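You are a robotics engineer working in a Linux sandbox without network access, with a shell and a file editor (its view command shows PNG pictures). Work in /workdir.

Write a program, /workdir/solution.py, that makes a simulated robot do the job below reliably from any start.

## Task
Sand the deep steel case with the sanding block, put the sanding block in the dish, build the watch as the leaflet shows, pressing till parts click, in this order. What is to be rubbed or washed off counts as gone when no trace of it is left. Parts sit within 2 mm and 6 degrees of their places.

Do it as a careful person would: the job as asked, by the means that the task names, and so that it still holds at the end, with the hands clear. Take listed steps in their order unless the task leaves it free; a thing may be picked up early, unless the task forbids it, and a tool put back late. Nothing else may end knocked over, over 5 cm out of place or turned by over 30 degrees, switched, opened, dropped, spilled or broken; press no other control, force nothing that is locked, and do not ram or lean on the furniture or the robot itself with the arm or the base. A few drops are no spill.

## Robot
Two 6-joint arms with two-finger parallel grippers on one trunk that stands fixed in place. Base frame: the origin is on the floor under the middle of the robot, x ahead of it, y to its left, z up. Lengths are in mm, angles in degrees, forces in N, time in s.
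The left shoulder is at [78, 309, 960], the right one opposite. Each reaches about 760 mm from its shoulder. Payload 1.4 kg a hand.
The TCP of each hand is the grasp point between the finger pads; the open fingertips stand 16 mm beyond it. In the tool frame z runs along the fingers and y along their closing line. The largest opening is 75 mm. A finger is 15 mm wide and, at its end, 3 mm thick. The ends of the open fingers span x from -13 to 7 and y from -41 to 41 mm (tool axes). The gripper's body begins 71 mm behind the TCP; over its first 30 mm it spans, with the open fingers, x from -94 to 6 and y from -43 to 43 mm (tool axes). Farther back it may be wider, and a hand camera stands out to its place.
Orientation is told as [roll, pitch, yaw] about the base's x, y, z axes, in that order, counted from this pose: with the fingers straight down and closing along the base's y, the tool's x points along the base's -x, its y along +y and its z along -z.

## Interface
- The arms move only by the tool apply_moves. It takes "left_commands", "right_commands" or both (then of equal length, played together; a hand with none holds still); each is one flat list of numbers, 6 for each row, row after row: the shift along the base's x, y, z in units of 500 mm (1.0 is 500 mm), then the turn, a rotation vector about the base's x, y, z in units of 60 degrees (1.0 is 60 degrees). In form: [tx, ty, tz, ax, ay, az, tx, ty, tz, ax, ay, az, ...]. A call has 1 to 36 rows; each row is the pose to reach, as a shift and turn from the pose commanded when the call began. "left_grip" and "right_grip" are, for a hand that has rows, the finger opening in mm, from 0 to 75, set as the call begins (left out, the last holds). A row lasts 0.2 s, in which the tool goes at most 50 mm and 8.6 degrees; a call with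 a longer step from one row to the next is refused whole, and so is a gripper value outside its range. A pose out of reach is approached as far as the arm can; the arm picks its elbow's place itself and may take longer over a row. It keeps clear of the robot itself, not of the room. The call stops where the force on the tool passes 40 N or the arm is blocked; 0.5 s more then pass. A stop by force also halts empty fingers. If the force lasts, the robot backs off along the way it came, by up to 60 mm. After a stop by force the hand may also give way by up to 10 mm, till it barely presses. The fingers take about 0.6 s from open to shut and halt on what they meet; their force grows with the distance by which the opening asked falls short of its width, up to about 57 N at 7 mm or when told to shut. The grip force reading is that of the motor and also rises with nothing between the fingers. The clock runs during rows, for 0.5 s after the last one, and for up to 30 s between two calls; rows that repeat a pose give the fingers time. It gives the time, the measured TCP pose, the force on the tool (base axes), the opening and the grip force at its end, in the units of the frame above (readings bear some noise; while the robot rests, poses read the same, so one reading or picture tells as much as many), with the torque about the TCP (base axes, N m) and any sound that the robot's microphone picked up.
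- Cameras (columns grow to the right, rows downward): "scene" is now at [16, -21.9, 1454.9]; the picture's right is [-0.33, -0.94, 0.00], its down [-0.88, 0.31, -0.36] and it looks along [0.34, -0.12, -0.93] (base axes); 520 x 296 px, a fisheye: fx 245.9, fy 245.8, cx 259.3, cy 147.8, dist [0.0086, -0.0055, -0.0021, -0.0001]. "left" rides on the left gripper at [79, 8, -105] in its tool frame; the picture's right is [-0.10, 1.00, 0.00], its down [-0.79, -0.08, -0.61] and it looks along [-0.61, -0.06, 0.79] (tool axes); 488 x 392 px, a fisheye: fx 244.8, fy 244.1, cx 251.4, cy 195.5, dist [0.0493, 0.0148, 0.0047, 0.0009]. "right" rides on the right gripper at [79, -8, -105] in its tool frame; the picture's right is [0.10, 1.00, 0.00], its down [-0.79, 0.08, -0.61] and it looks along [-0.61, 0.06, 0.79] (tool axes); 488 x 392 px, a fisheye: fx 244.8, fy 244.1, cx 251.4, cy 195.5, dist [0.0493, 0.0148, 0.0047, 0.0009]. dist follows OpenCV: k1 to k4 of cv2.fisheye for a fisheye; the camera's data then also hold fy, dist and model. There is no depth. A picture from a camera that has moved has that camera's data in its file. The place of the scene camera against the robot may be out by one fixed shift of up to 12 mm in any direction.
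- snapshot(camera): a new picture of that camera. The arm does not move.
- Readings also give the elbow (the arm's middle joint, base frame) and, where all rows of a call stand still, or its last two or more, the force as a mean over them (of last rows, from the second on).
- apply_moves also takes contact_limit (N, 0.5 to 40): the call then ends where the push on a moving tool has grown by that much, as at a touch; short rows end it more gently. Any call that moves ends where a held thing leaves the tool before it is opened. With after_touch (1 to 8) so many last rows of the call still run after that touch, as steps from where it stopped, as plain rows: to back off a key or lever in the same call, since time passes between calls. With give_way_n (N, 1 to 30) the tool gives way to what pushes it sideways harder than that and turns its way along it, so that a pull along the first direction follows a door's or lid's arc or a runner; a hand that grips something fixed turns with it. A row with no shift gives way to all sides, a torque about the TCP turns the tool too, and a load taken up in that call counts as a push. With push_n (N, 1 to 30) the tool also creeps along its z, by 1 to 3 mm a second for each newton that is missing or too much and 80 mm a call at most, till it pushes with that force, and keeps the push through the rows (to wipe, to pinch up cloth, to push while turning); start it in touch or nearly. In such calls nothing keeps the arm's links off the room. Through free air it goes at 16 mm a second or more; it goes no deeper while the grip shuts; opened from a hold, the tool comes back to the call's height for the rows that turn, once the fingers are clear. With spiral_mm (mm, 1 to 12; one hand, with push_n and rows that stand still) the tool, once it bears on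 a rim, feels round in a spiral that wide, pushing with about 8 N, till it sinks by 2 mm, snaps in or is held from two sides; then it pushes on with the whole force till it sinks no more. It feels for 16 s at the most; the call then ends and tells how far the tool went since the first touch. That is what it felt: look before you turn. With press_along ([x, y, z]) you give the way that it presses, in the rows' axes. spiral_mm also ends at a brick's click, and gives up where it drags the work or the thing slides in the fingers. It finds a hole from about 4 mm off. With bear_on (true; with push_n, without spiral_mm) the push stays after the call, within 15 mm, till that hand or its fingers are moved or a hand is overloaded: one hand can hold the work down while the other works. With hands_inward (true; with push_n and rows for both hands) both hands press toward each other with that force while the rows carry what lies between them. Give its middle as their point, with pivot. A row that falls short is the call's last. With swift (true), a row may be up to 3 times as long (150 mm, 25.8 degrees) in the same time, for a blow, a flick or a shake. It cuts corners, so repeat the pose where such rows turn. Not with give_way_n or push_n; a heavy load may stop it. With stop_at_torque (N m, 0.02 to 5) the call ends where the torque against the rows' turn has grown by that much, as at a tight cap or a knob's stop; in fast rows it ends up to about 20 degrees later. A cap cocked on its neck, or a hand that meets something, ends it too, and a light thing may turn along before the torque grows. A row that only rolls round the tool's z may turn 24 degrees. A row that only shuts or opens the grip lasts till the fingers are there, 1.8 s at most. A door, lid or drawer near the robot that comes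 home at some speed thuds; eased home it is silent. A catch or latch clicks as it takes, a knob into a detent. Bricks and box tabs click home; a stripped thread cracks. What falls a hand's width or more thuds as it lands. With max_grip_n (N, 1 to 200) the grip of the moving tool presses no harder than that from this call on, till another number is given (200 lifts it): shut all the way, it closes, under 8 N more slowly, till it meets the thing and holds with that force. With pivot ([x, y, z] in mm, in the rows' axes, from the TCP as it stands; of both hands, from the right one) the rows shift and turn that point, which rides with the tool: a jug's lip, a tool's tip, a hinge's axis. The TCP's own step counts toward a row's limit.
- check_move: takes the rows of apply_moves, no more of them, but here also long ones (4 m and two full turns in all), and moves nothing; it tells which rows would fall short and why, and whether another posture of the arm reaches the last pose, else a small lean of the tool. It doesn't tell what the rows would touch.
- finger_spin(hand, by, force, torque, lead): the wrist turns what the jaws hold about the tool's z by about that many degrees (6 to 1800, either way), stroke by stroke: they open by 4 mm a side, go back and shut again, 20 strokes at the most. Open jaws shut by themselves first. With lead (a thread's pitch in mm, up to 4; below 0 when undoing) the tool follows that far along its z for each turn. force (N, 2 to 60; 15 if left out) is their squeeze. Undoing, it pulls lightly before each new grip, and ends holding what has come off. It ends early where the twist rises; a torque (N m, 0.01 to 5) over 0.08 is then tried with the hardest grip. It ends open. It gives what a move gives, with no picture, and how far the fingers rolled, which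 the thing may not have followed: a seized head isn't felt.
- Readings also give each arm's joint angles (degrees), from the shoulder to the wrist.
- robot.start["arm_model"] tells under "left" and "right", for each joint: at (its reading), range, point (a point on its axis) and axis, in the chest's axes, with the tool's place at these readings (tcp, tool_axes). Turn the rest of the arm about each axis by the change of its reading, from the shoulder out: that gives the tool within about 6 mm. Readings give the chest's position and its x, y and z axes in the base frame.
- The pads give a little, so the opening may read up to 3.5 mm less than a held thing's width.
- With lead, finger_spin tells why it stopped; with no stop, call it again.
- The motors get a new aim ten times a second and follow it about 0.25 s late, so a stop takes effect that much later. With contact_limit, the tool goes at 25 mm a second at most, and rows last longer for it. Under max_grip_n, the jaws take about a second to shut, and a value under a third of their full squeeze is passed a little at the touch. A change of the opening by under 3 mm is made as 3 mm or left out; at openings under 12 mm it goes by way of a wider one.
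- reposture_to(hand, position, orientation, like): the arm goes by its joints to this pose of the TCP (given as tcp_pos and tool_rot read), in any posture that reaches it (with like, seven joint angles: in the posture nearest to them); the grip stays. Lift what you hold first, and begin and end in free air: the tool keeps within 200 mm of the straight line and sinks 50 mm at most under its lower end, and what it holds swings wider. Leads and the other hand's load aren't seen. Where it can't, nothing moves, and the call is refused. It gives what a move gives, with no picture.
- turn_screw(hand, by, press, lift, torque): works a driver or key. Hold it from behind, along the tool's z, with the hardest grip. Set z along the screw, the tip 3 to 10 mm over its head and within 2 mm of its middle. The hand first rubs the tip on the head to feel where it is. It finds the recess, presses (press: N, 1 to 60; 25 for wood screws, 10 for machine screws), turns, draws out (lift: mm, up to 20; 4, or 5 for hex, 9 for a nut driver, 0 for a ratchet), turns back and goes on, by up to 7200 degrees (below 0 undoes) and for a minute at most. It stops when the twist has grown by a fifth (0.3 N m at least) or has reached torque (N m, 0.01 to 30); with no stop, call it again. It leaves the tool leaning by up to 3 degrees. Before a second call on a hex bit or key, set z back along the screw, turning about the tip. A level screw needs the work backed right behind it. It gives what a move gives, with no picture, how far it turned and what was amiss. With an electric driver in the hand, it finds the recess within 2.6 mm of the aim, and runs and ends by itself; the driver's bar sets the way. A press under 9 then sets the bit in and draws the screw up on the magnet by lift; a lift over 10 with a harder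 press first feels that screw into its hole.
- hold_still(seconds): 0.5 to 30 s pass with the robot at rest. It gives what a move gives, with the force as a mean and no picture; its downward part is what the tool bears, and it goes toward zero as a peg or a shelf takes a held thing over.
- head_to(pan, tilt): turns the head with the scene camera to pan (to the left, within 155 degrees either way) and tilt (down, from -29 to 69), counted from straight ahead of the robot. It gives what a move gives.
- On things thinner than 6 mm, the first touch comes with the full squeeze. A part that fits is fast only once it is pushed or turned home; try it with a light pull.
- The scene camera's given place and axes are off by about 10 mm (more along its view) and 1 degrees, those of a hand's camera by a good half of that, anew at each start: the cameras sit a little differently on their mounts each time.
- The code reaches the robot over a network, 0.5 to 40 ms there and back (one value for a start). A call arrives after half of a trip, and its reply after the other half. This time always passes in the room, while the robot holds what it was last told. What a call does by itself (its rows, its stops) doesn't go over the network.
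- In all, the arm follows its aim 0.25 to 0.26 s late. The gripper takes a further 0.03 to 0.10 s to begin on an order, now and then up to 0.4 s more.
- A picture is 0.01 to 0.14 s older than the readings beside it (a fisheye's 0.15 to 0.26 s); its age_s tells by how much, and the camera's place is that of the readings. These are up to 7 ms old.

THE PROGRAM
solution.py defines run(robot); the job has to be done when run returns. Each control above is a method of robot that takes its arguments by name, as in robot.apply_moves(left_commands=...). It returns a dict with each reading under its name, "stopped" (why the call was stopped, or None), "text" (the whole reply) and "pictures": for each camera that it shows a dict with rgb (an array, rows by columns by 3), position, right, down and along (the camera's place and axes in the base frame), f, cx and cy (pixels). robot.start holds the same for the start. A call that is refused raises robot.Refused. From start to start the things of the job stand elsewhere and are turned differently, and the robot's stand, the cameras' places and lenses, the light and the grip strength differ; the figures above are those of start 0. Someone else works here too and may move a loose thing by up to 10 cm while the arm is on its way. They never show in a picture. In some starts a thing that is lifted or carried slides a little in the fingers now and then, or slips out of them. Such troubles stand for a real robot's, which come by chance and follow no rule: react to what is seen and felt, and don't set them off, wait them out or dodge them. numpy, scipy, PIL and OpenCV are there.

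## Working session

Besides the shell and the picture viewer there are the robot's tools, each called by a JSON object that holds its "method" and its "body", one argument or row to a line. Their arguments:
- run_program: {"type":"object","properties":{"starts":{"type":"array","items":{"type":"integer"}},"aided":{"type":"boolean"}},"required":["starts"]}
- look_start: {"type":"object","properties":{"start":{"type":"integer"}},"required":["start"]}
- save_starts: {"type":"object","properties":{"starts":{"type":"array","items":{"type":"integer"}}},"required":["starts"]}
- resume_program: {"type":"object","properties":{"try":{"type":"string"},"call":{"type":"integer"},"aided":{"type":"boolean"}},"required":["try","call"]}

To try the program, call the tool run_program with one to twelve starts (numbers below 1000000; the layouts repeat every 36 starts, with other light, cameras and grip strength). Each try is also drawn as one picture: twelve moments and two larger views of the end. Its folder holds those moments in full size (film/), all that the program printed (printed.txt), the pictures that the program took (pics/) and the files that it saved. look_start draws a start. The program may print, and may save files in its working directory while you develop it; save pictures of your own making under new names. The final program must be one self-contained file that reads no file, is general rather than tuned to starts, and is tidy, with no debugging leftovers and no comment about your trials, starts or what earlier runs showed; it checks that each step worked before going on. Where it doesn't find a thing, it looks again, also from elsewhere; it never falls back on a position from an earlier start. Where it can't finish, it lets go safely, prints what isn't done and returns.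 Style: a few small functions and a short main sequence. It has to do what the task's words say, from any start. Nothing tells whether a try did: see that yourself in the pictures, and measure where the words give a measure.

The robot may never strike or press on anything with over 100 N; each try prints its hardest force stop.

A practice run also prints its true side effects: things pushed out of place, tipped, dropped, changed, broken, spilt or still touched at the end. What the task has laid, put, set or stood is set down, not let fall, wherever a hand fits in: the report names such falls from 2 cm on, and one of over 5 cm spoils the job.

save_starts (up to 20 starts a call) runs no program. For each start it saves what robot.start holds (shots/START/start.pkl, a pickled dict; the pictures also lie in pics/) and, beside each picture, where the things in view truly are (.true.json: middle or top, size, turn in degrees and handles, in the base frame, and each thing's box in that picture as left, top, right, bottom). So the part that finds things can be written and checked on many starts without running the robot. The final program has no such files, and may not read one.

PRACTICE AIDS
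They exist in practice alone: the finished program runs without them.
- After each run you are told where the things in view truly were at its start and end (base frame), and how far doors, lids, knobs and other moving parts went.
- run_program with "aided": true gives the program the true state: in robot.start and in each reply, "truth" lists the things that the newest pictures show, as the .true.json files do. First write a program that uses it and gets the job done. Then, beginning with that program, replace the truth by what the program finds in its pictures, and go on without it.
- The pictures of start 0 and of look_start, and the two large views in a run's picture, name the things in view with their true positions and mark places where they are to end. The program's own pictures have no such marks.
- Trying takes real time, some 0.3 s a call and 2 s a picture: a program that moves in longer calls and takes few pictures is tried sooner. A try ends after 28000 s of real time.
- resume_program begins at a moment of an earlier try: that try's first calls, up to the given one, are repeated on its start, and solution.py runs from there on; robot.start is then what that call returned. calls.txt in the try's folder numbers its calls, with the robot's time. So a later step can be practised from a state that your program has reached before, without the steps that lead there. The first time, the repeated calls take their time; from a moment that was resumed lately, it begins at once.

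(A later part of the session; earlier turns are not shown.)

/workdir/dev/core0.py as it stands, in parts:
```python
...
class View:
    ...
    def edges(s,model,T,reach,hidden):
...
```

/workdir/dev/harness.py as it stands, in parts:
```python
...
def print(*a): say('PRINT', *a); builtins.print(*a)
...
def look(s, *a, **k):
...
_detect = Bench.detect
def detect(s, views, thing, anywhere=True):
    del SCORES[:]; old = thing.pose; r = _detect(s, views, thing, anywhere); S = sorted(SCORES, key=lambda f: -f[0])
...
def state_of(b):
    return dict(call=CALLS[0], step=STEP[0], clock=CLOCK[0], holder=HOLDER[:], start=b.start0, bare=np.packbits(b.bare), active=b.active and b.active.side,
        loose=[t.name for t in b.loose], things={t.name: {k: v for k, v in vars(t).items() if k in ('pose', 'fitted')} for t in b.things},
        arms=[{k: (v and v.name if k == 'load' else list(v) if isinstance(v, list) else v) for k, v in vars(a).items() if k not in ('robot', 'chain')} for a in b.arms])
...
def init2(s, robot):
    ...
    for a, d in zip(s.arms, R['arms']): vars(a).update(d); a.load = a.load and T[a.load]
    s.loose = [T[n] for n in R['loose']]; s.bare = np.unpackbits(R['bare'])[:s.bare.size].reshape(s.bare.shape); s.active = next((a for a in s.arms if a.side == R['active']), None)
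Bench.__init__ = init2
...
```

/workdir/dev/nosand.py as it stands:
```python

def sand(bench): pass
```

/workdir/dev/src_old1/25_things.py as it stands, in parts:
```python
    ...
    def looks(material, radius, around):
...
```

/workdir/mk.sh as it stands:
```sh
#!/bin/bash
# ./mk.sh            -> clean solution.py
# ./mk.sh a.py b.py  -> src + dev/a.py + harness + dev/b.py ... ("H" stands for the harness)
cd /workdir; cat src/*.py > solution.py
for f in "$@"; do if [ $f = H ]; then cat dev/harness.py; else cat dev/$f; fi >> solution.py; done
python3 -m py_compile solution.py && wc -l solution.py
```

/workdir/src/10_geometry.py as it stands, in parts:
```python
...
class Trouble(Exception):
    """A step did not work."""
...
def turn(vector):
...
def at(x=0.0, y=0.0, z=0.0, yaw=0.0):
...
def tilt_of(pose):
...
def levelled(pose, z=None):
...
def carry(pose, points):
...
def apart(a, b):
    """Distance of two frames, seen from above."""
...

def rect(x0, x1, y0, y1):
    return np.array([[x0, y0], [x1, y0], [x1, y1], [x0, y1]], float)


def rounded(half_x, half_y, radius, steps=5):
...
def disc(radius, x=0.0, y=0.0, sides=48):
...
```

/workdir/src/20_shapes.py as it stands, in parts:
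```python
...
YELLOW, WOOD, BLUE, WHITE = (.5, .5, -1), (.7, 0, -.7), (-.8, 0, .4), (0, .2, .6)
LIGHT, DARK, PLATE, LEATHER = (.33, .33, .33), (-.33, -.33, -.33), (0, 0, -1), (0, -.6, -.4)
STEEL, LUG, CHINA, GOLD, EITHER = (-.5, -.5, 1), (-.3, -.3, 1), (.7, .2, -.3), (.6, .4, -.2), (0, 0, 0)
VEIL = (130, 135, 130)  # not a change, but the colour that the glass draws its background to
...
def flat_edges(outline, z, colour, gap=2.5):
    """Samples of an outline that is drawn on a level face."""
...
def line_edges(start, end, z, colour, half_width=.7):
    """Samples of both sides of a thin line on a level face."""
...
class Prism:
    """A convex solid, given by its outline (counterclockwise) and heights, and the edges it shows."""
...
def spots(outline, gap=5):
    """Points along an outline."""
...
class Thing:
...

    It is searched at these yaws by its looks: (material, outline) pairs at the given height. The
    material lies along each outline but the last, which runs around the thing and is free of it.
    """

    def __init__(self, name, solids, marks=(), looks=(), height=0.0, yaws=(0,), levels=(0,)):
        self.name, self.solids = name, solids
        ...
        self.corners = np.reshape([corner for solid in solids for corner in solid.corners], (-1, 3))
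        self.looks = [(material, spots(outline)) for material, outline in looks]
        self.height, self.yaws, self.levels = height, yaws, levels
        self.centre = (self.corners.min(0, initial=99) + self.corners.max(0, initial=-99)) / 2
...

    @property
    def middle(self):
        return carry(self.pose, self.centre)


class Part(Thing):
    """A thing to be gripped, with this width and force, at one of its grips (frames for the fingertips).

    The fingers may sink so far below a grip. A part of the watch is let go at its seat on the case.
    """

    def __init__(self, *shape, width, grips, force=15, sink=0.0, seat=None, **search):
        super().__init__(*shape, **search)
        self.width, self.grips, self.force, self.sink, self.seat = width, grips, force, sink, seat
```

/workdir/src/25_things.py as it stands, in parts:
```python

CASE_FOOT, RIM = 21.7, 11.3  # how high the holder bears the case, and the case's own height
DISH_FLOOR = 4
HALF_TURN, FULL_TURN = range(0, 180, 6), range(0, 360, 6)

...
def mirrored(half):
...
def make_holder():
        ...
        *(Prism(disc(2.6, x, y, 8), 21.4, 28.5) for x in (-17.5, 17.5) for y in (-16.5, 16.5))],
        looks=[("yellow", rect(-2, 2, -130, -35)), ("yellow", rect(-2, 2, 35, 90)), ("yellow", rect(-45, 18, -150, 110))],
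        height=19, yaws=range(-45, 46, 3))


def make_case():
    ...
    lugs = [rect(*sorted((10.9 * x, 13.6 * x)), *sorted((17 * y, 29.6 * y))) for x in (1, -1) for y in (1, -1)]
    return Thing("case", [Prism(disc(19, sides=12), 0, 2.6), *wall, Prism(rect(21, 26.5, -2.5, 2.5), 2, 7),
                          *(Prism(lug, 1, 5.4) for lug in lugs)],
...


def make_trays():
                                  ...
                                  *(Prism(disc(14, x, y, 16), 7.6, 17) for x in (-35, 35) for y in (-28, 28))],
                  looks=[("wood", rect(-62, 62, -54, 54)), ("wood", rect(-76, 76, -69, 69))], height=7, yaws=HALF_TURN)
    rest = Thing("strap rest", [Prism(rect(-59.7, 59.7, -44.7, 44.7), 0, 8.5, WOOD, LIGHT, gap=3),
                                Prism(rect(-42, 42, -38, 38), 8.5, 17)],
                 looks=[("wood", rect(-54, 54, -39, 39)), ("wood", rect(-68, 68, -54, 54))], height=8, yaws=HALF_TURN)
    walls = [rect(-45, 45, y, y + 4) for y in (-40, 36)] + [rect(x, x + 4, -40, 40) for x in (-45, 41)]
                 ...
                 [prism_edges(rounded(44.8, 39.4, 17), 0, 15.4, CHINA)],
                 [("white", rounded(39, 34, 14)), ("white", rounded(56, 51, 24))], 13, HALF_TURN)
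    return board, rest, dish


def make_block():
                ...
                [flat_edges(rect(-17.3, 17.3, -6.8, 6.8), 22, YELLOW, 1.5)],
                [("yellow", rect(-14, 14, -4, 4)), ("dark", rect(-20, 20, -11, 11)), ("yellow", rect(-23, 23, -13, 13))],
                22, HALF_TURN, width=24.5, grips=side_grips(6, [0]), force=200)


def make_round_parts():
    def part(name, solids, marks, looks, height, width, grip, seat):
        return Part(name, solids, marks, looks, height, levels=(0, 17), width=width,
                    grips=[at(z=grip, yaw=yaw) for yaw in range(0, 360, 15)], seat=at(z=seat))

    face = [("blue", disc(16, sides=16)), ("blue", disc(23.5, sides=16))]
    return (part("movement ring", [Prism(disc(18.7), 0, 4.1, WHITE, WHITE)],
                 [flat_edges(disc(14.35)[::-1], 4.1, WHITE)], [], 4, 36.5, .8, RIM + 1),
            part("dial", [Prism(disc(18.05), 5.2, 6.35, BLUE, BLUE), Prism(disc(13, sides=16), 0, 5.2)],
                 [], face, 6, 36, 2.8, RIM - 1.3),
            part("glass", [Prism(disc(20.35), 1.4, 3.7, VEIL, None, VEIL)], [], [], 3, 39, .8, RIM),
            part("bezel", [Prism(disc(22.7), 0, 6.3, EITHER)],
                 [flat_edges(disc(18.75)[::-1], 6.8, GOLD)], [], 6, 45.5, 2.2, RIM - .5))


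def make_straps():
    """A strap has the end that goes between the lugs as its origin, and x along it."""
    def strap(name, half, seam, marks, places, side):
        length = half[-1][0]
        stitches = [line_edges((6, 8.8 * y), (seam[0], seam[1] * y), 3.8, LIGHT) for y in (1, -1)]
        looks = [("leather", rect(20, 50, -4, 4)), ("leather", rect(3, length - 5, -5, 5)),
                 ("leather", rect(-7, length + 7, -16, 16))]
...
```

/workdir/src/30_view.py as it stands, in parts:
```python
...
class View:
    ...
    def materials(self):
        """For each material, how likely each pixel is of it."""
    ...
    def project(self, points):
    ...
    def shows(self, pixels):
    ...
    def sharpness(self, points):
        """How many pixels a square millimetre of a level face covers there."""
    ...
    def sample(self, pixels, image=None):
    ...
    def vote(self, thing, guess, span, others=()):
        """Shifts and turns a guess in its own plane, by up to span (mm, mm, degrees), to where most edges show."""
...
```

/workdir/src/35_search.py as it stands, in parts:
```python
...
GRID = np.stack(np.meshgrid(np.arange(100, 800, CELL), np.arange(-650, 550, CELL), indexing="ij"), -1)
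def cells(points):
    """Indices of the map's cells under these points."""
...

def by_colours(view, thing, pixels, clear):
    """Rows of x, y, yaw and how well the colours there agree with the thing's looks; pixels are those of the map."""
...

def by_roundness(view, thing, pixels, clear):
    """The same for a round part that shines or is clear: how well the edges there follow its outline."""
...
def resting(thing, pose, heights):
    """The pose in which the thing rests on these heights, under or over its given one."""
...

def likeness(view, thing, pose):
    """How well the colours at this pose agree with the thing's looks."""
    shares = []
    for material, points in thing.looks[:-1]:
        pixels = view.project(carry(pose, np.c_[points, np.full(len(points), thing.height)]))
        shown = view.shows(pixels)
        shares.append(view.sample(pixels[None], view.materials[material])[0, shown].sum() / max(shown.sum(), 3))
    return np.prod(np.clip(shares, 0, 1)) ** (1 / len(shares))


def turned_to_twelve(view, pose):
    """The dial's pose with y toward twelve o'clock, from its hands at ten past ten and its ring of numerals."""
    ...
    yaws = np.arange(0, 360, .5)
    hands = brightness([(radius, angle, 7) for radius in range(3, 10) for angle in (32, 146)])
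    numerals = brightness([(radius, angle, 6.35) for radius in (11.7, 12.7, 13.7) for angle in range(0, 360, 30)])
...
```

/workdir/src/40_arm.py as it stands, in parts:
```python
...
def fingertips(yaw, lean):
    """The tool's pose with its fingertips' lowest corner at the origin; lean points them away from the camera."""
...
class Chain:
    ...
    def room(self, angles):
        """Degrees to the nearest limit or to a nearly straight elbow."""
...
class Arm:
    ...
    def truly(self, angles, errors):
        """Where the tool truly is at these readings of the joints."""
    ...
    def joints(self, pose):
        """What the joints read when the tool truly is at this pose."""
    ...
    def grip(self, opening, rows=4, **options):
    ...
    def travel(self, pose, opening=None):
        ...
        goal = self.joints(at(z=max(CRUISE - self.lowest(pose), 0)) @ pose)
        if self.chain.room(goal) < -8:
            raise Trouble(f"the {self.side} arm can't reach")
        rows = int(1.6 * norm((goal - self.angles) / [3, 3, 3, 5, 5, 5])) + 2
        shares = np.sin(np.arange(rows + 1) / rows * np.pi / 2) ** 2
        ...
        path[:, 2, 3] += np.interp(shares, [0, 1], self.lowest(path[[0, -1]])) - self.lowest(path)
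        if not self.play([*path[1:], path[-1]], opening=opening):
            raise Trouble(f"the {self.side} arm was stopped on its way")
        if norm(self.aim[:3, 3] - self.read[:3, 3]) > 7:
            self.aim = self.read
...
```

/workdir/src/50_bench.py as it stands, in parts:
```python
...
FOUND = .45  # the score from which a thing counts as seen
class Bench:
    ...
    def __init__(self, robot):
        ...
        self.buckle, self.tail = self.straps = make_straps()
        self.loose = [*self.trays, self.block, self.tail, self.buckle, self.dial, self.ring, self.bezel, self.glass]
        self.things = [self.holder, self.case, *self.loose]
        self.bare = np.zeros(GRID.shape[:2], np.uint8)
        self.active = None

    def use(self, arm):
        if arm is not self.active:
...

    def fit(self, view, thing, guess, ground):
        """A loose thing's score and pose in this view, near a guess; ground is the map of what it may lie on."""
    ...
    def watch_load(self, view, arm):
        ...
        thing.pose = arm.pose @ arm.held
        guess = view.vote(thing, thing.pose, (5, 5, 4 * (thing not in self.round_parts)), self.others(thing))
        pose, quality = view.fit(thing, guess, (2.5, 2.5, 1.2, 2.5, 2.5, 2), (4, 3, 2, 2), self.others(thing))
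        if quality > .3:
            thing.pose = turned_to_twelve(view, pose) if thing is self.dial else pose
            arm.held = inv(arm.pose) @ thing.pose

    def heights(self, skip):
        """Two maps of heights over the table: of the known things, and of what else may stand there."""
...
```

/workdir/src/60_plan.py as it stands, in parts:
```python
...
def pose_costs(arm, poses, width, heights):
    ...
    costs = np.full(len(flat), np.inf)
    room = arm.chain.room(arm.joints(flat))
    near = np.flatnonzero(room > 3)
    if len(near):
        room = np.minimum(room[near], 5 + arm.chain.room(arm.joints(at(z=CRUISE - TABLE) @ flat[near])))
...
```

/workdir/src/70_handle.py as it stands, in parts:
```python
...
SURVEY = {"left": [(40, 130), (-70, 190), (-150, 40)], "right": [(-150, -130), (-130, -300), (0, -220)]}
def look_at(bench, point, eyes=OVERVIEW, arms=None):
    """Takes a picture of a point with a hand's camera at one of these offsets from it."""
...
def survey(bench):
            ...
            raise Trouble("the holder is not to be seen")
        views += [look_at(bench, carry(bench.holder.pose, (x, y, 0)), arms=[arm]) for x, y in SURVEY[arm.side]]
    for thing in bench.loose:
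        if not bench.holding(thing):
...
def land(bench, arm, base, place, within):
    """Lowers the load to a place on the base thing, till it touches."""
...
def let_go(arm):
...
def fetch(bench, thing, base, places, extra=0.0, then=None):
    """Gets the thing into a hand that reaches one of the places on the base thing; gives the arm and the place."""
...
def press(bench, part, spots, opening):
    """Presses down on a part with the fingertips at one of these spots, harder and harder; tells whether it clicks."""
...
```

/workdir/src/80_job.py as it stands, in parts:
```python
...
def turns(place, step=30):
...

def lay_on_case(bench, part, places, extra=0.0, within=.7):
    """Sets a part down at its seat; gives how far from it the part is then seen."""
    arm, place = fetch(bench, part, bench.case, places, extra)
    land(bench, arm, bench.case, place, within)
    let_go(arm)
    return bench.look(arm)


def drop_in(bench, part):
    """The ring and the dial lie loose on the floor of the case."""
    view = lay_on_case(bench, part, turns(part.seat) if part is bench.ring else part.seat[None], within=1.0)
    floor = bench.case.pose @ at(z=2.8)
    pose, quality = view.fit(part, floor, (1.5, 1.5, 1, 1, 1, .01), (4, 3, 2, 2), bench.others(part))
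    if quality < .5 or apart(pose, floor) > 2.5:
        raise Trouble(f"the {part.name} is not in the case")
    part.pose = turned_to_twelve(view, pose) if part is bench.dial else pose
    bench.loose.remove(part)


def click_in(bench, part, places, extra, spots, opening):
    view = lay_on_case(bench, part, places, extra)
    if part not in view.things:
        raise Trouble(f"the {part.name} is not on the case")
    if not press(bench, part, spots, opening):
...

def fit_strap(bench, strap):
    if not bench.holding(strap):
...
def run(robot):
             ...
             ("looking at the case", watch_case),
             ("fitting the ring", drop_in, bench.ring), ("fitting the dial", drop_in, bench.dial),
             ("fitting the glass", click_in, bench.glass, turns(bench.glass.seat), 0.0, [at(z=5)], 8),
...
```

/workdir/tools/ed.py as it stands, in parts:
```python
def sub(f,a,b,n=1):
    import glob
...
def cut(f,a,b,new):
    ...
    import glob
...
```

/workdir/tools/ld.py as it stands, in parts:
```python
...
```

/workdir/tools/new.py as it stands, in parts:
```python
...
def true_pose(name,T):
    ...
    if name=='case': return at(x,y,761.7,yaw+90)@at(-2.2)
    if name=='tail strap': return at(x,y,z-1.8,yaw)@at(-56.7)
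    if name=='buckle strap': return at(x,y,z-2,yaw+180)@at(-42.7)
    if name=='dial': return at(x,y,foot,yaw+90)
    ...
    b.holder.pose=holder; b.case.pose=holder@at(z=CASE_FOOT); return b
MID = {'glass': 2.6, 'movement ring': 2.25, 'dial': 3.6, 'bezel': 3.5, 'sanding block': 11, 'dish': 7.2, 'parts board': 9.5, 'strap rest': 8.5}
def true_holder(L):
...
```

View /workdir/v/a.png

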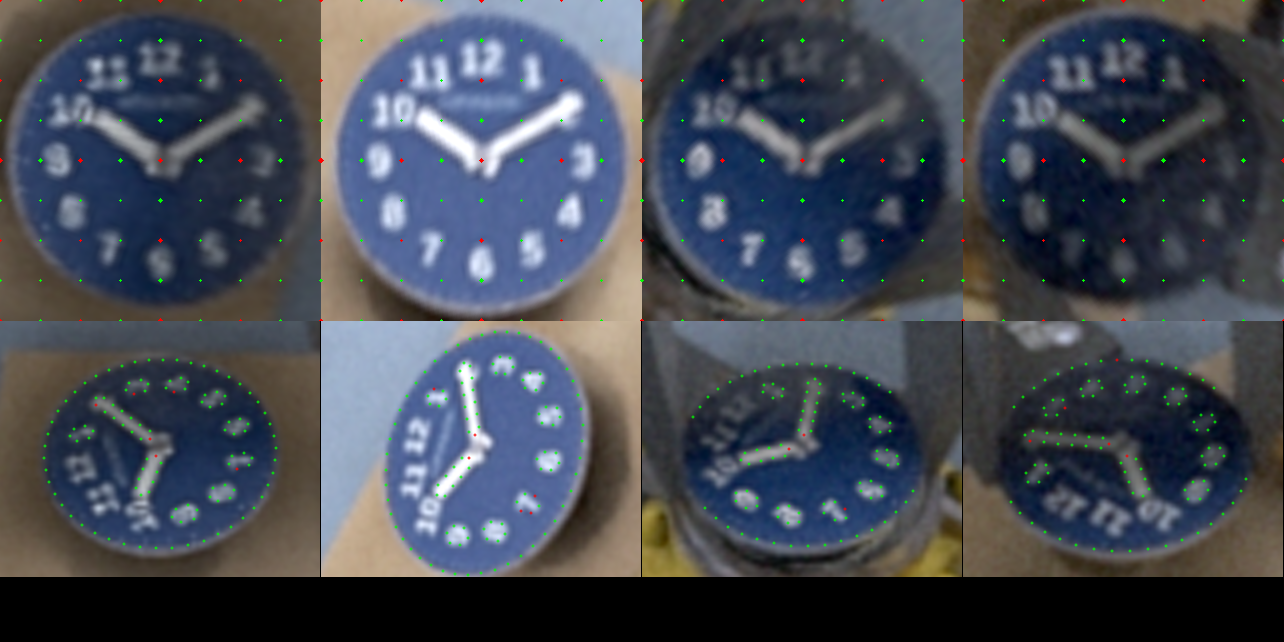

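```bash
cd /workdir && cat > /tmp/e.py <<'E'
exec(open('tools/ed.py').read())
cut('25','def make_round_parts','def make_straps','''def make_round_parts():
    def part(name, solids, marks, looks, height, width, grip, seat, drop=0.0):
        return Part(name, solids, marks, looks, height, levels=(0, 17), width=width,
                    grips=[at(z=grip, yaw=yaw) for yaw in range(0, 360, 15)], seat=at(z=seat), drop=drop)

    hands = [line_edges(polar(3, angle), polar(length, angle), 6.8, LIGHT, 1) for length, angle in ((14, 30), (9.5, 145))]
    numerals = [line_edges(middle - (0, 1.9), middle + (0, 1.9), 6.35, LIGHT, 1.2)
                for middle in (polar(12.8, 90 - 30 * hour) for hour in (1, 3, 4, 5, 6, 7, 8, 9))]
    face = [("blue", disc(16, sides=16)), ("blue", disc(23.5, sides=16))]
    return (part("movement ring", [Prism(disc(18.7), 0, 4.1, WHITE, WHITE)],
                 [flat_edges(disc(14.35)[::-1], 4.1, WHITE)], [], 4, 36.5, .8, FLOOR, 9.5),
            part("dial", [Prism(disc(18.05), 5.2, 6.35, BLUE, BLUE), Prism(disc(13, sides=16), 0, 5.2)],
                 hands + numerals, face, 6, 36, 2.8, FLOOR, 7.2),
            part("glass", [Prism(disc(20.35), 1.4, 3.7, VEIL, None, VEIL)], [], [], 3, 39, .8, RIM),
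            part("bezel", [Prism(disc(22.7), 0, 6.3, EITHER)],
                 [flat_edges(disc(18.75)[::-1], 6.8, GOLD)], [], 6, 45.5, 2.2, RIM - .5))


''')
sub('25','CASE_FOOT, RIM = 21.7, 11.3  # how high the holder bears the case, and the case\'s own height','CASE_FOOT = 21.7  # how high the holder bears the case\nFLOOR, RIM = 2.8, 11.3  # heights in the case')
sub('25','Prism(disc(19, sides=12), 0, 2.6)','Prism(disc(19, sides=12), 0, FLOOR)')
sub('10','def rect(','''def polar(radius, angle):
    return radius * np.array([np.cos(np.radians(angle)), np.sin(np.radians(angle))])


def rect(''')
sub('20','''The fingers may sink so far below a grip. A part of the watch is let go at its seat on the case.''','''The fingers may sink so far below a grip. A part of the watch has a seat on the case; where the
    fingers don't fit in, it is let go by drop above that.''')
sub('20','sink=0.0, seat=None, **search','sink=0.0, seat=None, drop=0.0, **search')
sub('20','self.width, self.grips, self.force, self.sink, self.seat = width, grips, force, sink, seat','self.width, self.grips, self.force, self.sink = width, grips, force, sink\n        self.seat, self.drop = seat, drop')
sub('35','''(radius, angle, 7) for radius in range(3, 10) for angle in (32, 146)''','''(radius, angle, 6.8) for radius in range(3, 10) for angle in (30, 145)''')
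cut('50','    def fit(self','    def detect(','''    def seated(self, part, pose):
        gap = (inv(self.case.pose @ part.seat) @ pose)[:3, 3]
        return norm(gap[:2]) < 2.5 and abs(gap[2]) < 1.5

    def match(self, view, thing, guess, spread):
        """A loose thing's score and pose in this view, near a guess."""
        others = self.others(thing)
        guess = view.vote(thing, guess, (7, 7, 5 * (thing not in self.round_parts)), others)
        if thing is self.dial:
            guess = turned_to_twelve(view, guess)
        pose, quality = view.fit(thing, guess, spread, (4, 3, 2, 2), others)
        if thing not in self.trays and any(norm(other.middle - carry(pose, thing.centre)) < 12
                                           for other in others if other in self.loose and other not in self.trays):
            return 0.0, pose
        shown = np.minimum(view.sharpness(carry(pose, thing.edges[:, :3])) / .8, 1).mean()
        return quality * shown ** .3 * (.5 + likeness(view, thing, pose) / 2 if thing.looks else np.sqrt(quality)), pose

    def fit(self, view, thing, guess, ground):
        """The same where it can rest: in its seat or on the ground, a map of heights."""
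        if thing in self.trays:
            if np.mean(ground[cells(carry(guess, thing.edges[:, :3]))] > 0) > .3:
                return 0.0, guess
            return self.match(view, thing, guess, (6, 6, 4, 1.5, 1.5, 5))
        if thing.seat is not None and apart(self.case.pose @ thing.seat, guess) < 6:
            score, pose = self.match(view, thing, levelled(guess, (self.case.pose @ thing.seat)[2, 3]), (3, 3, .3, .5, .5, 3))
            if score > FOUND and self.seated(thing, pose):
                return score, pose
        rest = resting(thing, guess, ground)
        if abs(carry(rest, thing.centre) - carry(guess, thing.centre))[2] > 11:
            return 0.0, guess
        return self.match(view, thing, rest, (6, 6, 1.5, 1, 1, 5))

''')
sub('50','''        guess = view.vote(thing, thing.pose, (5, 5, 4 * (thing not in self.round_parts)), self.others(thing))''','''        guess = view.vote(thing, thing.pose, (5, 5, 4), self.others(thing))''')
sub('50','''            thing.pose = turned_to_twelve(view, pose) if thing is self.dial else pose
            arm.held = inv(arm.pose) @ thing.pose''','''            thing.pose, arm.held = pose, inv(arm.pose) @ pose''')
cut('80','def lay_on_case','def fit_strap','''def lay_on_case(bench, part, places, extra=0.0, within=.7):
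    """Sets a part down at one of these places and makes sure that it lies in its seat."""
    arm, place = fetch(bench, part, bench.case, at(z=part.drop) @ places, extra)
    land(bench, arm, bench.case, place, within)
    let_go(arm)
    if part not in bench.look(arm).things or not bench.seated(part, part.pose):
        raise Trouble(f"the {part.name} is not in its seat")


def drop_in(bench, part, places):
    """The ring and the dial lie loose on the floor of the case."""
    lay_on_case(bench, part, places, within=1.0)
    bench.loose.remove(part)


def click_in(bench, part, places, extra, spots, opening):
    lay_on_case(bench, part, places, extra)
    if not press(bench, part, spots, opening):
        raise Trouble(f"the {part.name} did not click")
    bench.loose.remove(part)


''')
sub('80','''("fitting the ring", drop_in, bench.ring), ("fitting the dial", drop_in, bench.dial),''','''("fitting the ring", drop_in, bench.ring, turns(bench.ring.seat)),
             ("fitting the dial", drop_in, bench.dial, bench.dial.seat[None]),''')
sub('40','''        if self.chain.room(goal) < -8:
            raise Trouble(f"the {self.side} arm can't reach")''','''        if self.chain.room(goal) < -8:
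            self.shunned.append(pose)
            raise Trouble(f"the {self.side} arm can't reach")''')
sub('40','''opening=opening):
            raise Trouble(f"the {self.side} arm was stopped''','''opening=opening):
            self.shunned.append(pose)
            raise Trouble(f"the {self.side} arm was stopped''')
sub('60','''    room = arm.chain.room(arm.joints(flat))
    near = np.flatnonzero(room > 3)''','''    room = arm.chain.room(arm.joints(flat))
    wrist = (flat @ [40, 0, -170, 1])[:, :2]
    near = np.flatnonzero((room > 3) & (norm(wrist - arm.chain.points[0, :2] * [1, -1], axis=1) > 230))''')
E
python3 /tmp/e.py; ./mk.sh nosand.py H; python3 - <<'E'
exec(open('/workdir/tools/new.py').read())
T=at(310,-182,740+46,13)@fingertips(0,30); print((T@[40,0,-170,1])[:3], norm((T@[40,0,-170,1])[:2]-[60,-300]))
E
OMP_NUM_THREADS=1 python3 dev/o1.py 20
```

```text
1501 solution.py
[ 189.16656468 -209.89659664  931.19675051] 157.4884907813608
12 37s parts  0.80/0.65 strap  0.63/0.34 dish 0.68/0.33 sandin 0.90/0.00 tail s 0.83/0.72 buckle 0.71/0.70 ![  2 -13   3   0] dial 0.99/0.19 moveme 0.98/0.25 bezel 0.96/0.35 glass 0.96/0.47
15 39s parts  0.82/0.52 strap  0.73/0.32 dish 0.75/0.33 sandin 0.89/0.00 tail s 0.86/0.73 buckle 0.92/0.74 dial 0.97/0.14 moveme 1.00/0.35 bezel 0.86/0.29 glass 0.98/0.34
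24 38s parts  0.88/0.57 strap  0.76/0.57 dish 0.82/0.30 sandin 0.96/0.38 tail s 0.74/0.64 buckle 0.77/0.71 dial 0.91/0.28 moveme 1.00/0.23 bezel 0.78/0.35 glass 0.91/0.35
9 37s parts  0.87/0.58 strap  0.79/0.57 dish 0.69/0.31 sandin 0.92/0.00 tail s 0.89/0.75 buckle 0.77/0.73 ![-62 141  23 -28] dial 0.76/0.15 moveme 0.99/0.24 bezel 0.87/0.30 glass 0.91/0.31
```

```bash
cd /workdir && cat > dev/p7.py <<'E'
exec(open('/workdir/tools/new.py').read())
L=load(20,12); L=[e for e in L if e['tag'].startswith('survey')]; H=L[-1]['things']['holder']; H0=true_holder(L); T=merged(L)
print(T['buckle strap'],T['strap rest'],T['tail strap'])
b=fake_bench(H); V=[view_of(e) for e in L]
for th in b.loose[:6]:
    S=[]; f=b.fit; b.fit=lambda v,t,g,gr:(S.append((*f(v,t,g,gr),v,g)),S[-1][:2])[1]; b.detect(V,th); del b.fit
S.sort(key=lambda s:-s[0]); ims=[]
for s,p,v,g in S[:6]:
    print(r2(s),V.index(v),r1(err(th.name,p,T,H,H0)),r1(err(th.name,g,T,H,H0)),r1(tilt_of(p))); v.marks=[]; mark(v,th,p,b.others(th)); ims.append(draw(v,4,at=p@at(40),size=62))
sheet(ims,'v/a.png',3,1)
E
python3 dev/p7.py
```

```text
{'name': 'buckle strap', 'centre': [305.0, -131.0, 759.0], 'size': [85.0, 24.0, 4.0], 'yaw': -32.0, 'tilt': 0, 'foot_top_z': [757.0, 761.0]} {'name': 'strap rest', 'centre': [341.0, -157.0, 748.0], 'size': [120.0, 90.0, 17.0], 'yaw': -79.0, 'tilt': 0, 'foot_top_z': [740.0, 757.0]} {'name': 'tail strap', 'centre': [362.0, -152.0, 759.0], 'size': [114.0, 21.0, 4.0], 'yaw': -79.0, 'tilt': 0, 'foot_top_z': [757.0, 761.0]}
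0.71 5 [  1.9 -13.    2.9   0.2] [  0.1 -10.4   0.   -4. ] 0.3
0.7 0 [ 50.8   8.4   5.6 -46.9] [ 50.7   5.9   0.  -46. ] 0.1
0.67 0 [ 54.3 -10.1   5.3 133. ] [ 52.9  -8.    0.  134. ] 0.1
0.6 7 [ 54.   -8.5   5.6 133.4] [ 54.9  -4.    0.  134. ] 0.2
0.59 0 [ 60.7 -42.4   4.5 132.9] [ 62.9 -50.    0.  134. ] 0.1
0.59 0 [ 60.6 -42.2   4.6 132.9] [ 60.9 -38.    0.  134. ] 0.1
```

View /workdir/v/a.png

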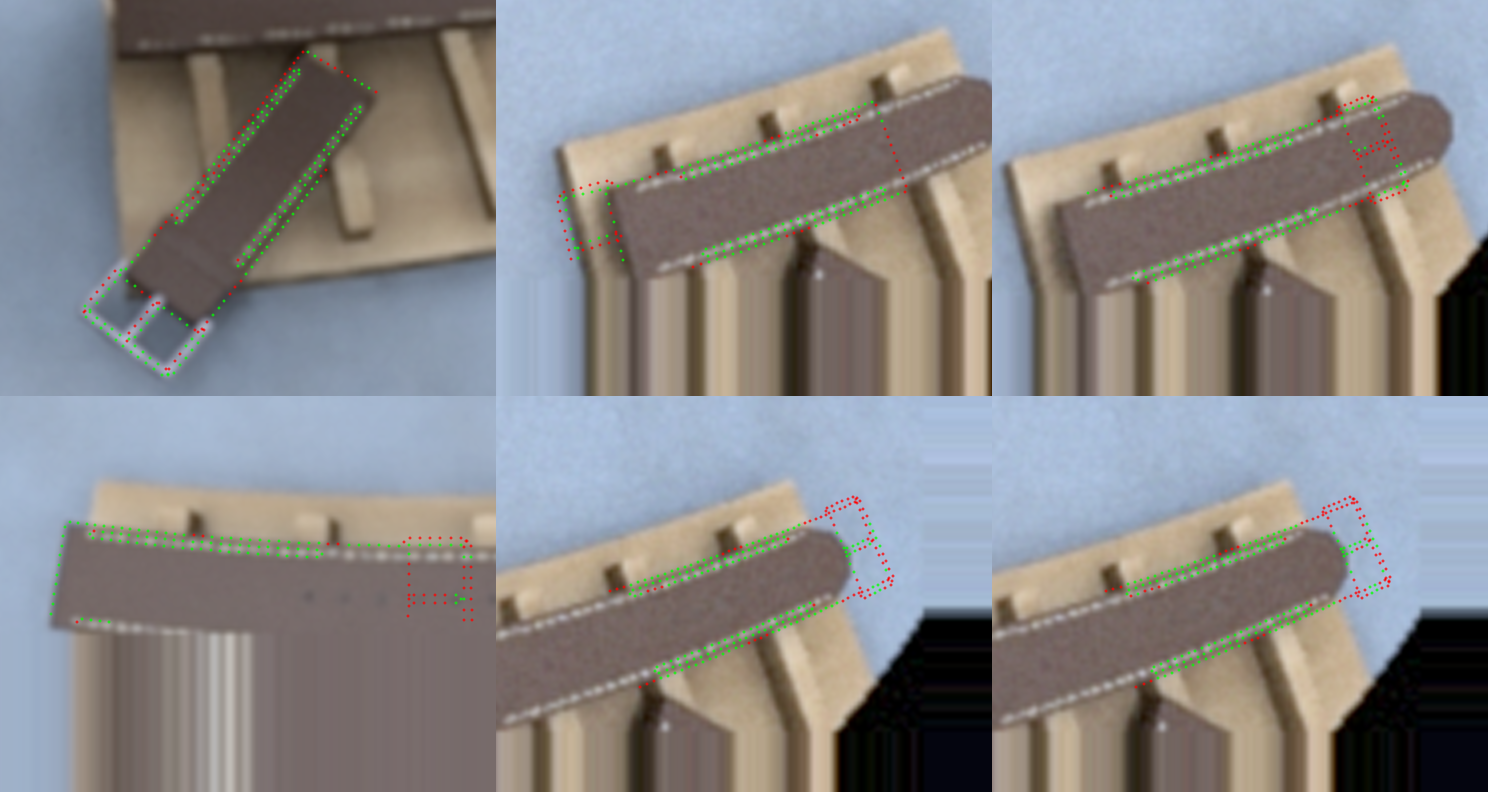

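```bash
cd /workdir && cat > /tmp/e.py <<'E'
exec(open('tools/ed.py').read())
sub('20','''    It is searched at these yaws by its looks: (material, outline) pairs at the given height. The
    material lies along each outline but the last, which runs around the thing and is free of it.''','''    It is searched at these yaws by its looks, which are (material, outline) pairs at the given height,
    and by the outlines around it, which are free of the first of those materials.''')
sub('20','looks=(), height=0.0','looks=(), around=(), height=0.0')
sub('20','''        self.looks = [(material, spots(outline)) for material, outline in looks]
''','''        self.looks = [(material, spots(outline), True) for material, outline in looks]
        self.looks += [(looks[0][0], spots(outline), False) for outline in around]
''')
sub('25','''("yellow", rect(-2, 2, 35, 90)), ("yellow", rect(-45, 18, -150, 110))],
        height''','''("yellow", rect(-2, 2, 35, 90))], around=[rect(-45, 18, -150, 110)],
        height''')
sub('25','''looks=[("wood", rect(-62, 62, -54, 54)), ("wood", rect(-76, 76, -69, 69))], height''','''looks=[("wood", rect(-62, 62, -54, 54))], around=[rect(-76, 76, -69, 69)], height''')
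sub('25','''looks=[("wood", rect(-54, 54, -39, 39)), ("wood", rect(-68, 68, -54, 54))], height''','''looks=[("wood", rect(-54, 54, -39, 39))], around=[rect(-68, 68, -54, 54)], height''')
sub('25','''Prism(rect(-42, 42, -38, 38), 8.5, 17)],''','''*(Prism(rect(x - 3, x + 3, -38, 38), 8.5, 17) for x in (-34, 0, 34))],''')
sub('25','''[("white", rounded(39, 34, 14)), ("white", rounded(56, 51, 24))], 13''','''[("white", rounded(39, 34, 14))], [rounded(56, 51, 24)], 13''')
sub('25','''("dark", rect(-20, 20, -11, 11)), ("yellow", rect(-23, 23, -13, 13))],''','''("dark", rect(-20, 20, -11, 11))], [rect(-23, 23, -13, 13)],''')
sub('25','''    def part(name, solids, marks, looks, height, width, grip, seat, drop=0.0):
        return Part(name, solids, marks, looks, height, levels''','''    def part(name, solids, marks, looks, height, width, grip, seat, drop=0.0):
        return Part(name, solids, marks, *looks, height=height, levels''')
sub('25','''face = [("blue", disc(16, sides=16)), ("blue", disc(23.5, sides=16))]''','''face = [("blue", disc(16, sides=16))], [disc(23.5, sides=16)]''')
cut('25','''        looks = [("leather", rect(20''','''                    FULL_TURN''','''        looks = [("leather", rect(x - 12, x + 12, -4, 4)) for x in (length / 2, 16, length - 18)]
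        around = [rect(-7, length + 7, -16, 16), rect(-12, -6, -6, 6), rect(length + 6, length + 12, -6, 6)]
        return Part(name, [Prism(mirrored(half), 0, 3.8, LEATHER, None, LEATHER, gap=2)], stitches + marks, looks, around, 3,
''')
cut('35','def by_colours','def by_roundness','''def agreement(thing, shares):
    """How well the shares of the materials along a thing's outlines agree with its looks."""
    return np.prod([share if wanted else (1 - share) ** 2 for (*_, wanted), share in zip(thing.looks, shares)], 0)


def by_colours(view, thing, pixels, clear):
    """Rows of x, y, yaw and how well the colours there agree with the thing's looks; pixels are those of the map."""
    maps = {material: np.where(clear, view.sample(pixels, view.materials[material]), .3) for material, *_ in thing.looks}
    material, points, _ = thing.looks[0]
    starts = GRID[maps[material] > .5]
    starts, found = starts[::len(starts) // 2500 + 1], []
    for yaw in thing.yaws:
        spin = turn([0, 0, yaw])[:2, :2].T
        origins = starts - points[0] @ spin
        shares = [maps[material][cells(origins[:, None] + spots @ spin)].mean(1) for material, spots, _ in thing.looks]
        found.append(np.c_[origins, np.full(len(origins), yaw), agreement(thing, shares)])
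    return np.vstack(found)


''')
cut('35','def likeness','def turned_to_twelve','''def likeness(view, thing, pose):
    """How well the colours at this pose agree with the thing's looks; what is hidden counts half in its favour."""
    shares = []
    for material, points, wanted in thing.looks:
        pixels = view.project(carry(pose, np.c_[points, np.full(len(points), thing.height)]))
        seen = view.sample(pixels[None], view.materials[material])[0, view.shows(pixels)].clip(0, 1)
        shares.append((seen.sum() + (.7 if wanted else .1)) / (len(seen) + 1))
    return np.sqrt(agreement(thing, shares))


''')
sub('50','''        if thing not in self.trays and any(norm(other.middle - carry(pose, thing.centre)) < 12
                                           for other in others if other in self.loose and other not in self.trays):
            return 0.0, pose
''','''        core = carry(pose, (thing.edges[:, :3] + thing.centre) / 2)
        if thing in self.parts and any(other.covers(core).mean() > .7 for other in others if other in self.parts):
            return 0.0, pose
''')
sub('50','''        self.loose = [*self.trays, self.block, self.tail, self.buckle, self.dial, self.ring, self.bezel, self.glass]
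        self.things = [self.holder, self.case, *self.loose]
''','''        self.parts = [self.block, self.tail, self.buckle, self.dial, self.ring, self.bezel, self.glass]  # not yet fitted
        self.things = [self.holder, self.case, *self.loose]
''')
sub('50','''    def use(self, arm):''','''    @property
    def loose(self):
        return [*self.trays, *self.parts]

    def use(self, arm):''')
sub('80','bench.loose.remove','bench.parts.remove',2)
sub('20','''        return carry(self.pose, self.centre)
''','''        return carry(self.pose, self.centre)

    def covers(self, points):
        """Which points lie in its bounding box or just over it."""
        return (abs(carry(inv(self.pose), points) - self.centre) < np.ptp(self.corners, axis=0) / 2 + (0, 0, 8)).all(1)
''')
sub('70','''        views += [look_at(bench, carry(bench.holder.pose, (x, y, 0)), arms=[arm]) for x, y in SURVEY[arm.side]]
''','''        views += [look_at(bench, carry(bench.holder.pose, (x, y, 0)), arms=[arm]) for x, y in SURVEY[arm.side]]
''')
H='/workdir/dev/harness.py'
sub(H,"loose=[t.name for t in b.loose]","loose=[t.name for t in b.parts]")
sub(H,"s.loose = [T[n]","s.parts = [T[n]")
E
python3 /tmp/e.py; OMP_NUM_THREADS=1 python3 dev/o1.py 20 19; cat > dev/p8.py <<'E'
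exec(open('/workdir/tools/new.py').read())
# does re-posing survey views with the final errors help?
for st in (12,15,24,9):
    L=load(20,st); L=[e for e in L if e['tag'].startswith('survey')]; H=L[-1]['things']['holder']; H0=true_holder(L); T=merged(L)
    b=fake_bench(H)
    for e in L:
        a=fake_arm(e['side'],e['mount']); last=[x for x in L if x['side']==e['side']][-1]
        nxt=[x for x in load(20,st)[len(L):] if x['side']==e['side']][:1]
        out=[]
        for pose in (e['pose'],a.truly(e['angles'],(nxt[0] if nxt else last)['errors'])@e['mount']):
            v=view_of(e,pose); r=[]
            for th in (b.dish,b.rest,b.board,b.block):
                X=at(*(H[:3,3]-H0))@true_pose(th.name,T); g=v.vote(th,X,(15,15,3)); p,q=v.fit(th,g,(6,6,1.5,1,1,5),(4,3,2,2))
                if q>.6 and v.sharpness(X[:3,3])>.3: r.append(f'{th.name[:5]} {apart(p,X):.0f}')
            out.append(' '.join(r))
        print(st,e['side'],r2(max([f[3] for f in e['fits'] if f[0]=='holder'],default=0)),out)
E
python3 dev/p8.py
```

```text
12 36s parts  0.83/0.68 strap  0.67/0.38 dish 0.79/0.31 sandin 0.89/0.00 tail s 0.76/0.61 buckle 0.55/0.36 ![  2 -13   3  -1] dial 0.98/0.20 moveme 0.98/0.25 bezel 0.96/0.35 glass 0.96/0.47
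15 40s parts  0.85/0.56 strap  0.81/0.34 dish 0.82/0.30 sandin 0.88/0.00 tail s 0.82/0.68 buckle 0.85/0.70 dial 0.97/0.16 moveme 1.00/0.35 bezel 0.86/0.29 glass 0.98/0.34
24 35s parts  0.92/0.60 strap  0.83/0.55 ![-3 -8  2  0] dish 0.86/0.29 sandin 0.95/0.34 tail s 0.70/0.62 ![-3 -8  1  0] buckle 0.74/0.48 dial 0.93/0.30 moveme 1.00/0.23 bezel 0.78/0.35 glass 0.91/0.35
9 37s parts  0.92/0.60 strap  0.83/0.59 dish 0.81/0.29 sandin 0.91/0.00 tail s 0.78/0.71 buckle 0.60/0.44 ![-2  1  7  0] dial 0.80/0.18 moveme 0.99/0.24 bezel 0.87/0.30 glass 0.91/0.31
12 34s parts  0.85/0.54 strap  0.75/0.52 ![  0 -14   4   0] dish 0.79/0.31 sandin 0.83/0.00 tail s 0.75/0.62 buckle 0.52/0.39 ![  1 -13   3  -1] dial 0.98/0.21 moveme 1.00/0.30 bezel 0.80/0.30 glass 0.53/0.34
24 34s parts  0.93/0.60 strap  0.84/0.52 dish 0.87/0.30 sandin 0.95/0.35 tail s 0.71/0.59 buckle 0.75/0.48 dial 0.93/0.31 moveme 1.00/0.25 bezel 0.87/0.33 glass 1.00/0.39
9 38s parts  0.92/0.62 strap  0.80/0.56 dish 0.80/0.30 sandin 0.91/0.00 tail s 0.79/0.63 buckle 0.59/0.44 ![0 0 6 0] dial 0.76/0.21 moveme 0.99/0.21 bezel 0.90/0.39 glass 0.97/0.26
12 left 0.83 ['strap 1 parts 1', 'strap 1 parts 1']
12 left 0.77 ['parts 2 sandi 3', 'parts 1 sandi 2']
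12 left 0.95 ['parts 0 sandi 0', 'parts 2 sandi 3']
12 left 0.76 ['strap 1 sandi 1', 'strap 1 sandi 1']
12 right 0.67 ['', '']
12 right 0.69 ['strap 14 sandi 12', 'strap 6 sandi 5']
12 right 0.72 ['dish 7 strap 3', 'dish 6 strap 0 sandi 4']
12 right 0.86 ['dish 2 sandi 5', 'dish 2 sandi 5']
15 left 0.8 ['dish 2 strap 1 parts 0', 'dish 3 strap 4 parts 6']
15 left 0.97 ['parts 2', 'parts 4']
15 left 0.97 ['parts 1', 'parts 3']
15 left 0.84 ['sandi 4', 'sandi 4']
15 right 0.78 ['dish 1 parts 1', 'dish 3 parts 2']
15 right 0.79 ['strap 1 sandi 1', 'strap 2 sandi 4']
15 right 0.81 ['dish 1 strap 0 sandi 1', 'dish 3 strap 2 sandi 2']
15 right 0.96 ['dish 1', 'dish 1']
24 left 0.87 ['dish 2 sandi 1', 'dish 2 sandi 4']
24 left 0.93 ['', '']
24 left 0.92 ['parts 1 sandi 2', 'parts 1 sandi 2']
24 left 0.88 ['strap 1 parts 2 sandi 2', 'strap 1 parts 2 sandi 1']
24 right 0.84 ['sandi 6', 'sandi 4']
24 right 0.8 ['strap 8 sandi 3', 'strap 5 sandi 5']
24 right 0.76 ['dish 5 strap 3', 'dish 7 strap 5']
24 right 0.89 ['dish 1', 'dish 0']
9 left 0.85 ['strap 1', 'strap 3']
9 left 0.91 ['', '']
9 left 0.96 ['parts 0 sandi 2', 'parts 2 sandi 1']
9 left 0.92 ['strap 1 parts 2 sandi 3', 'strap 2 parts 3 sandi 3']
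9 right 0.89 ['dish 1 parts 2 sandi 1', 'dish 3 parts 2 sandi 2']
9 right 0.93 ['strap 2', 'strap 1']
9 right 0.93 ['dish 3 strap 1', 'dish 4 strap 1']
9 right 0.92 ['dish 2', 'dish 1']
```

```bash
cd /workdir && cat > /tmp/e.py <<'E'
exec(open('tools/ed.py').read())
cut('50','''        rest = resting(thing, guess, ground)''','''    def detect(''','''        on, beside = (resting(thing, guess, heights) for heights in (ground, cv2.erode(ground, np.ones((5, 5)))))
        return max((self.match(view, thing, rest, (6, 6, 1.5, 1, 1, 5) if tilt_of(rest) < 1 else (6, 6, 3, 3, 3, 5))
                    for rest in [on, beside][:1 + (abs(on - beside).max() > .1)]
                    if abs(carry(rest, thing.centre) - carry(guess, thing.centre))[2] < 11),
                   key=lambda fit: fit[0], default=(0.0, guess))

''')
E
python3 /tmp/e.py; OMP_NUM_THREADS=1 python3 dev/o1.py 20; ./mk.sh nosand.py H
```

```text
12 40s parts  0.83/0.68 strap  0.67/0.38 dish 0.79/0.31 sandin 0.89/0.25 tail s 0.76/0.61 buckle 0.55/0.38 ![  2 -13   3  -1] dial 0.98/0.24 moveme 0.98/0.25 bezel 0.96/0.51 glass 0.96/0.59
15 44s parts  0.85/0.56 strap  0.81/0.34 dish 0.82/0.30 sandin 0.88/0.27 tail s 0.82/0.69 buckle 0.85/0.70 dial 0.97/0.15 moveme 1.00/0.35 bezel 0.86/0.44 glass 0.98/0.53
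24 36s parts  0.92/0.60 strap  0.83/0.55 ![-3 -8  2  0] dish 0.86/0.29 sandin 0.95/0.34 tail s 0.69/0.60 ![-2 -8  1  0] buckle 0.74/0.48 dial 0.93/0.37 moveme 1.00/0.39 bezel 0.78/0.35 glass 0.91/0.54
9 43s parts  0.92/0.60 strap  0.83/0.59 dish 0.81/0.29 sandin 0.91/0.30 tail s 0.79/0.71 buckle 0.76/0.54 dial 0.80/0.20 moveme 0.99/0.32 bezel 0.87/0.31 glass 0.91/0.53
1516 solution.py
```

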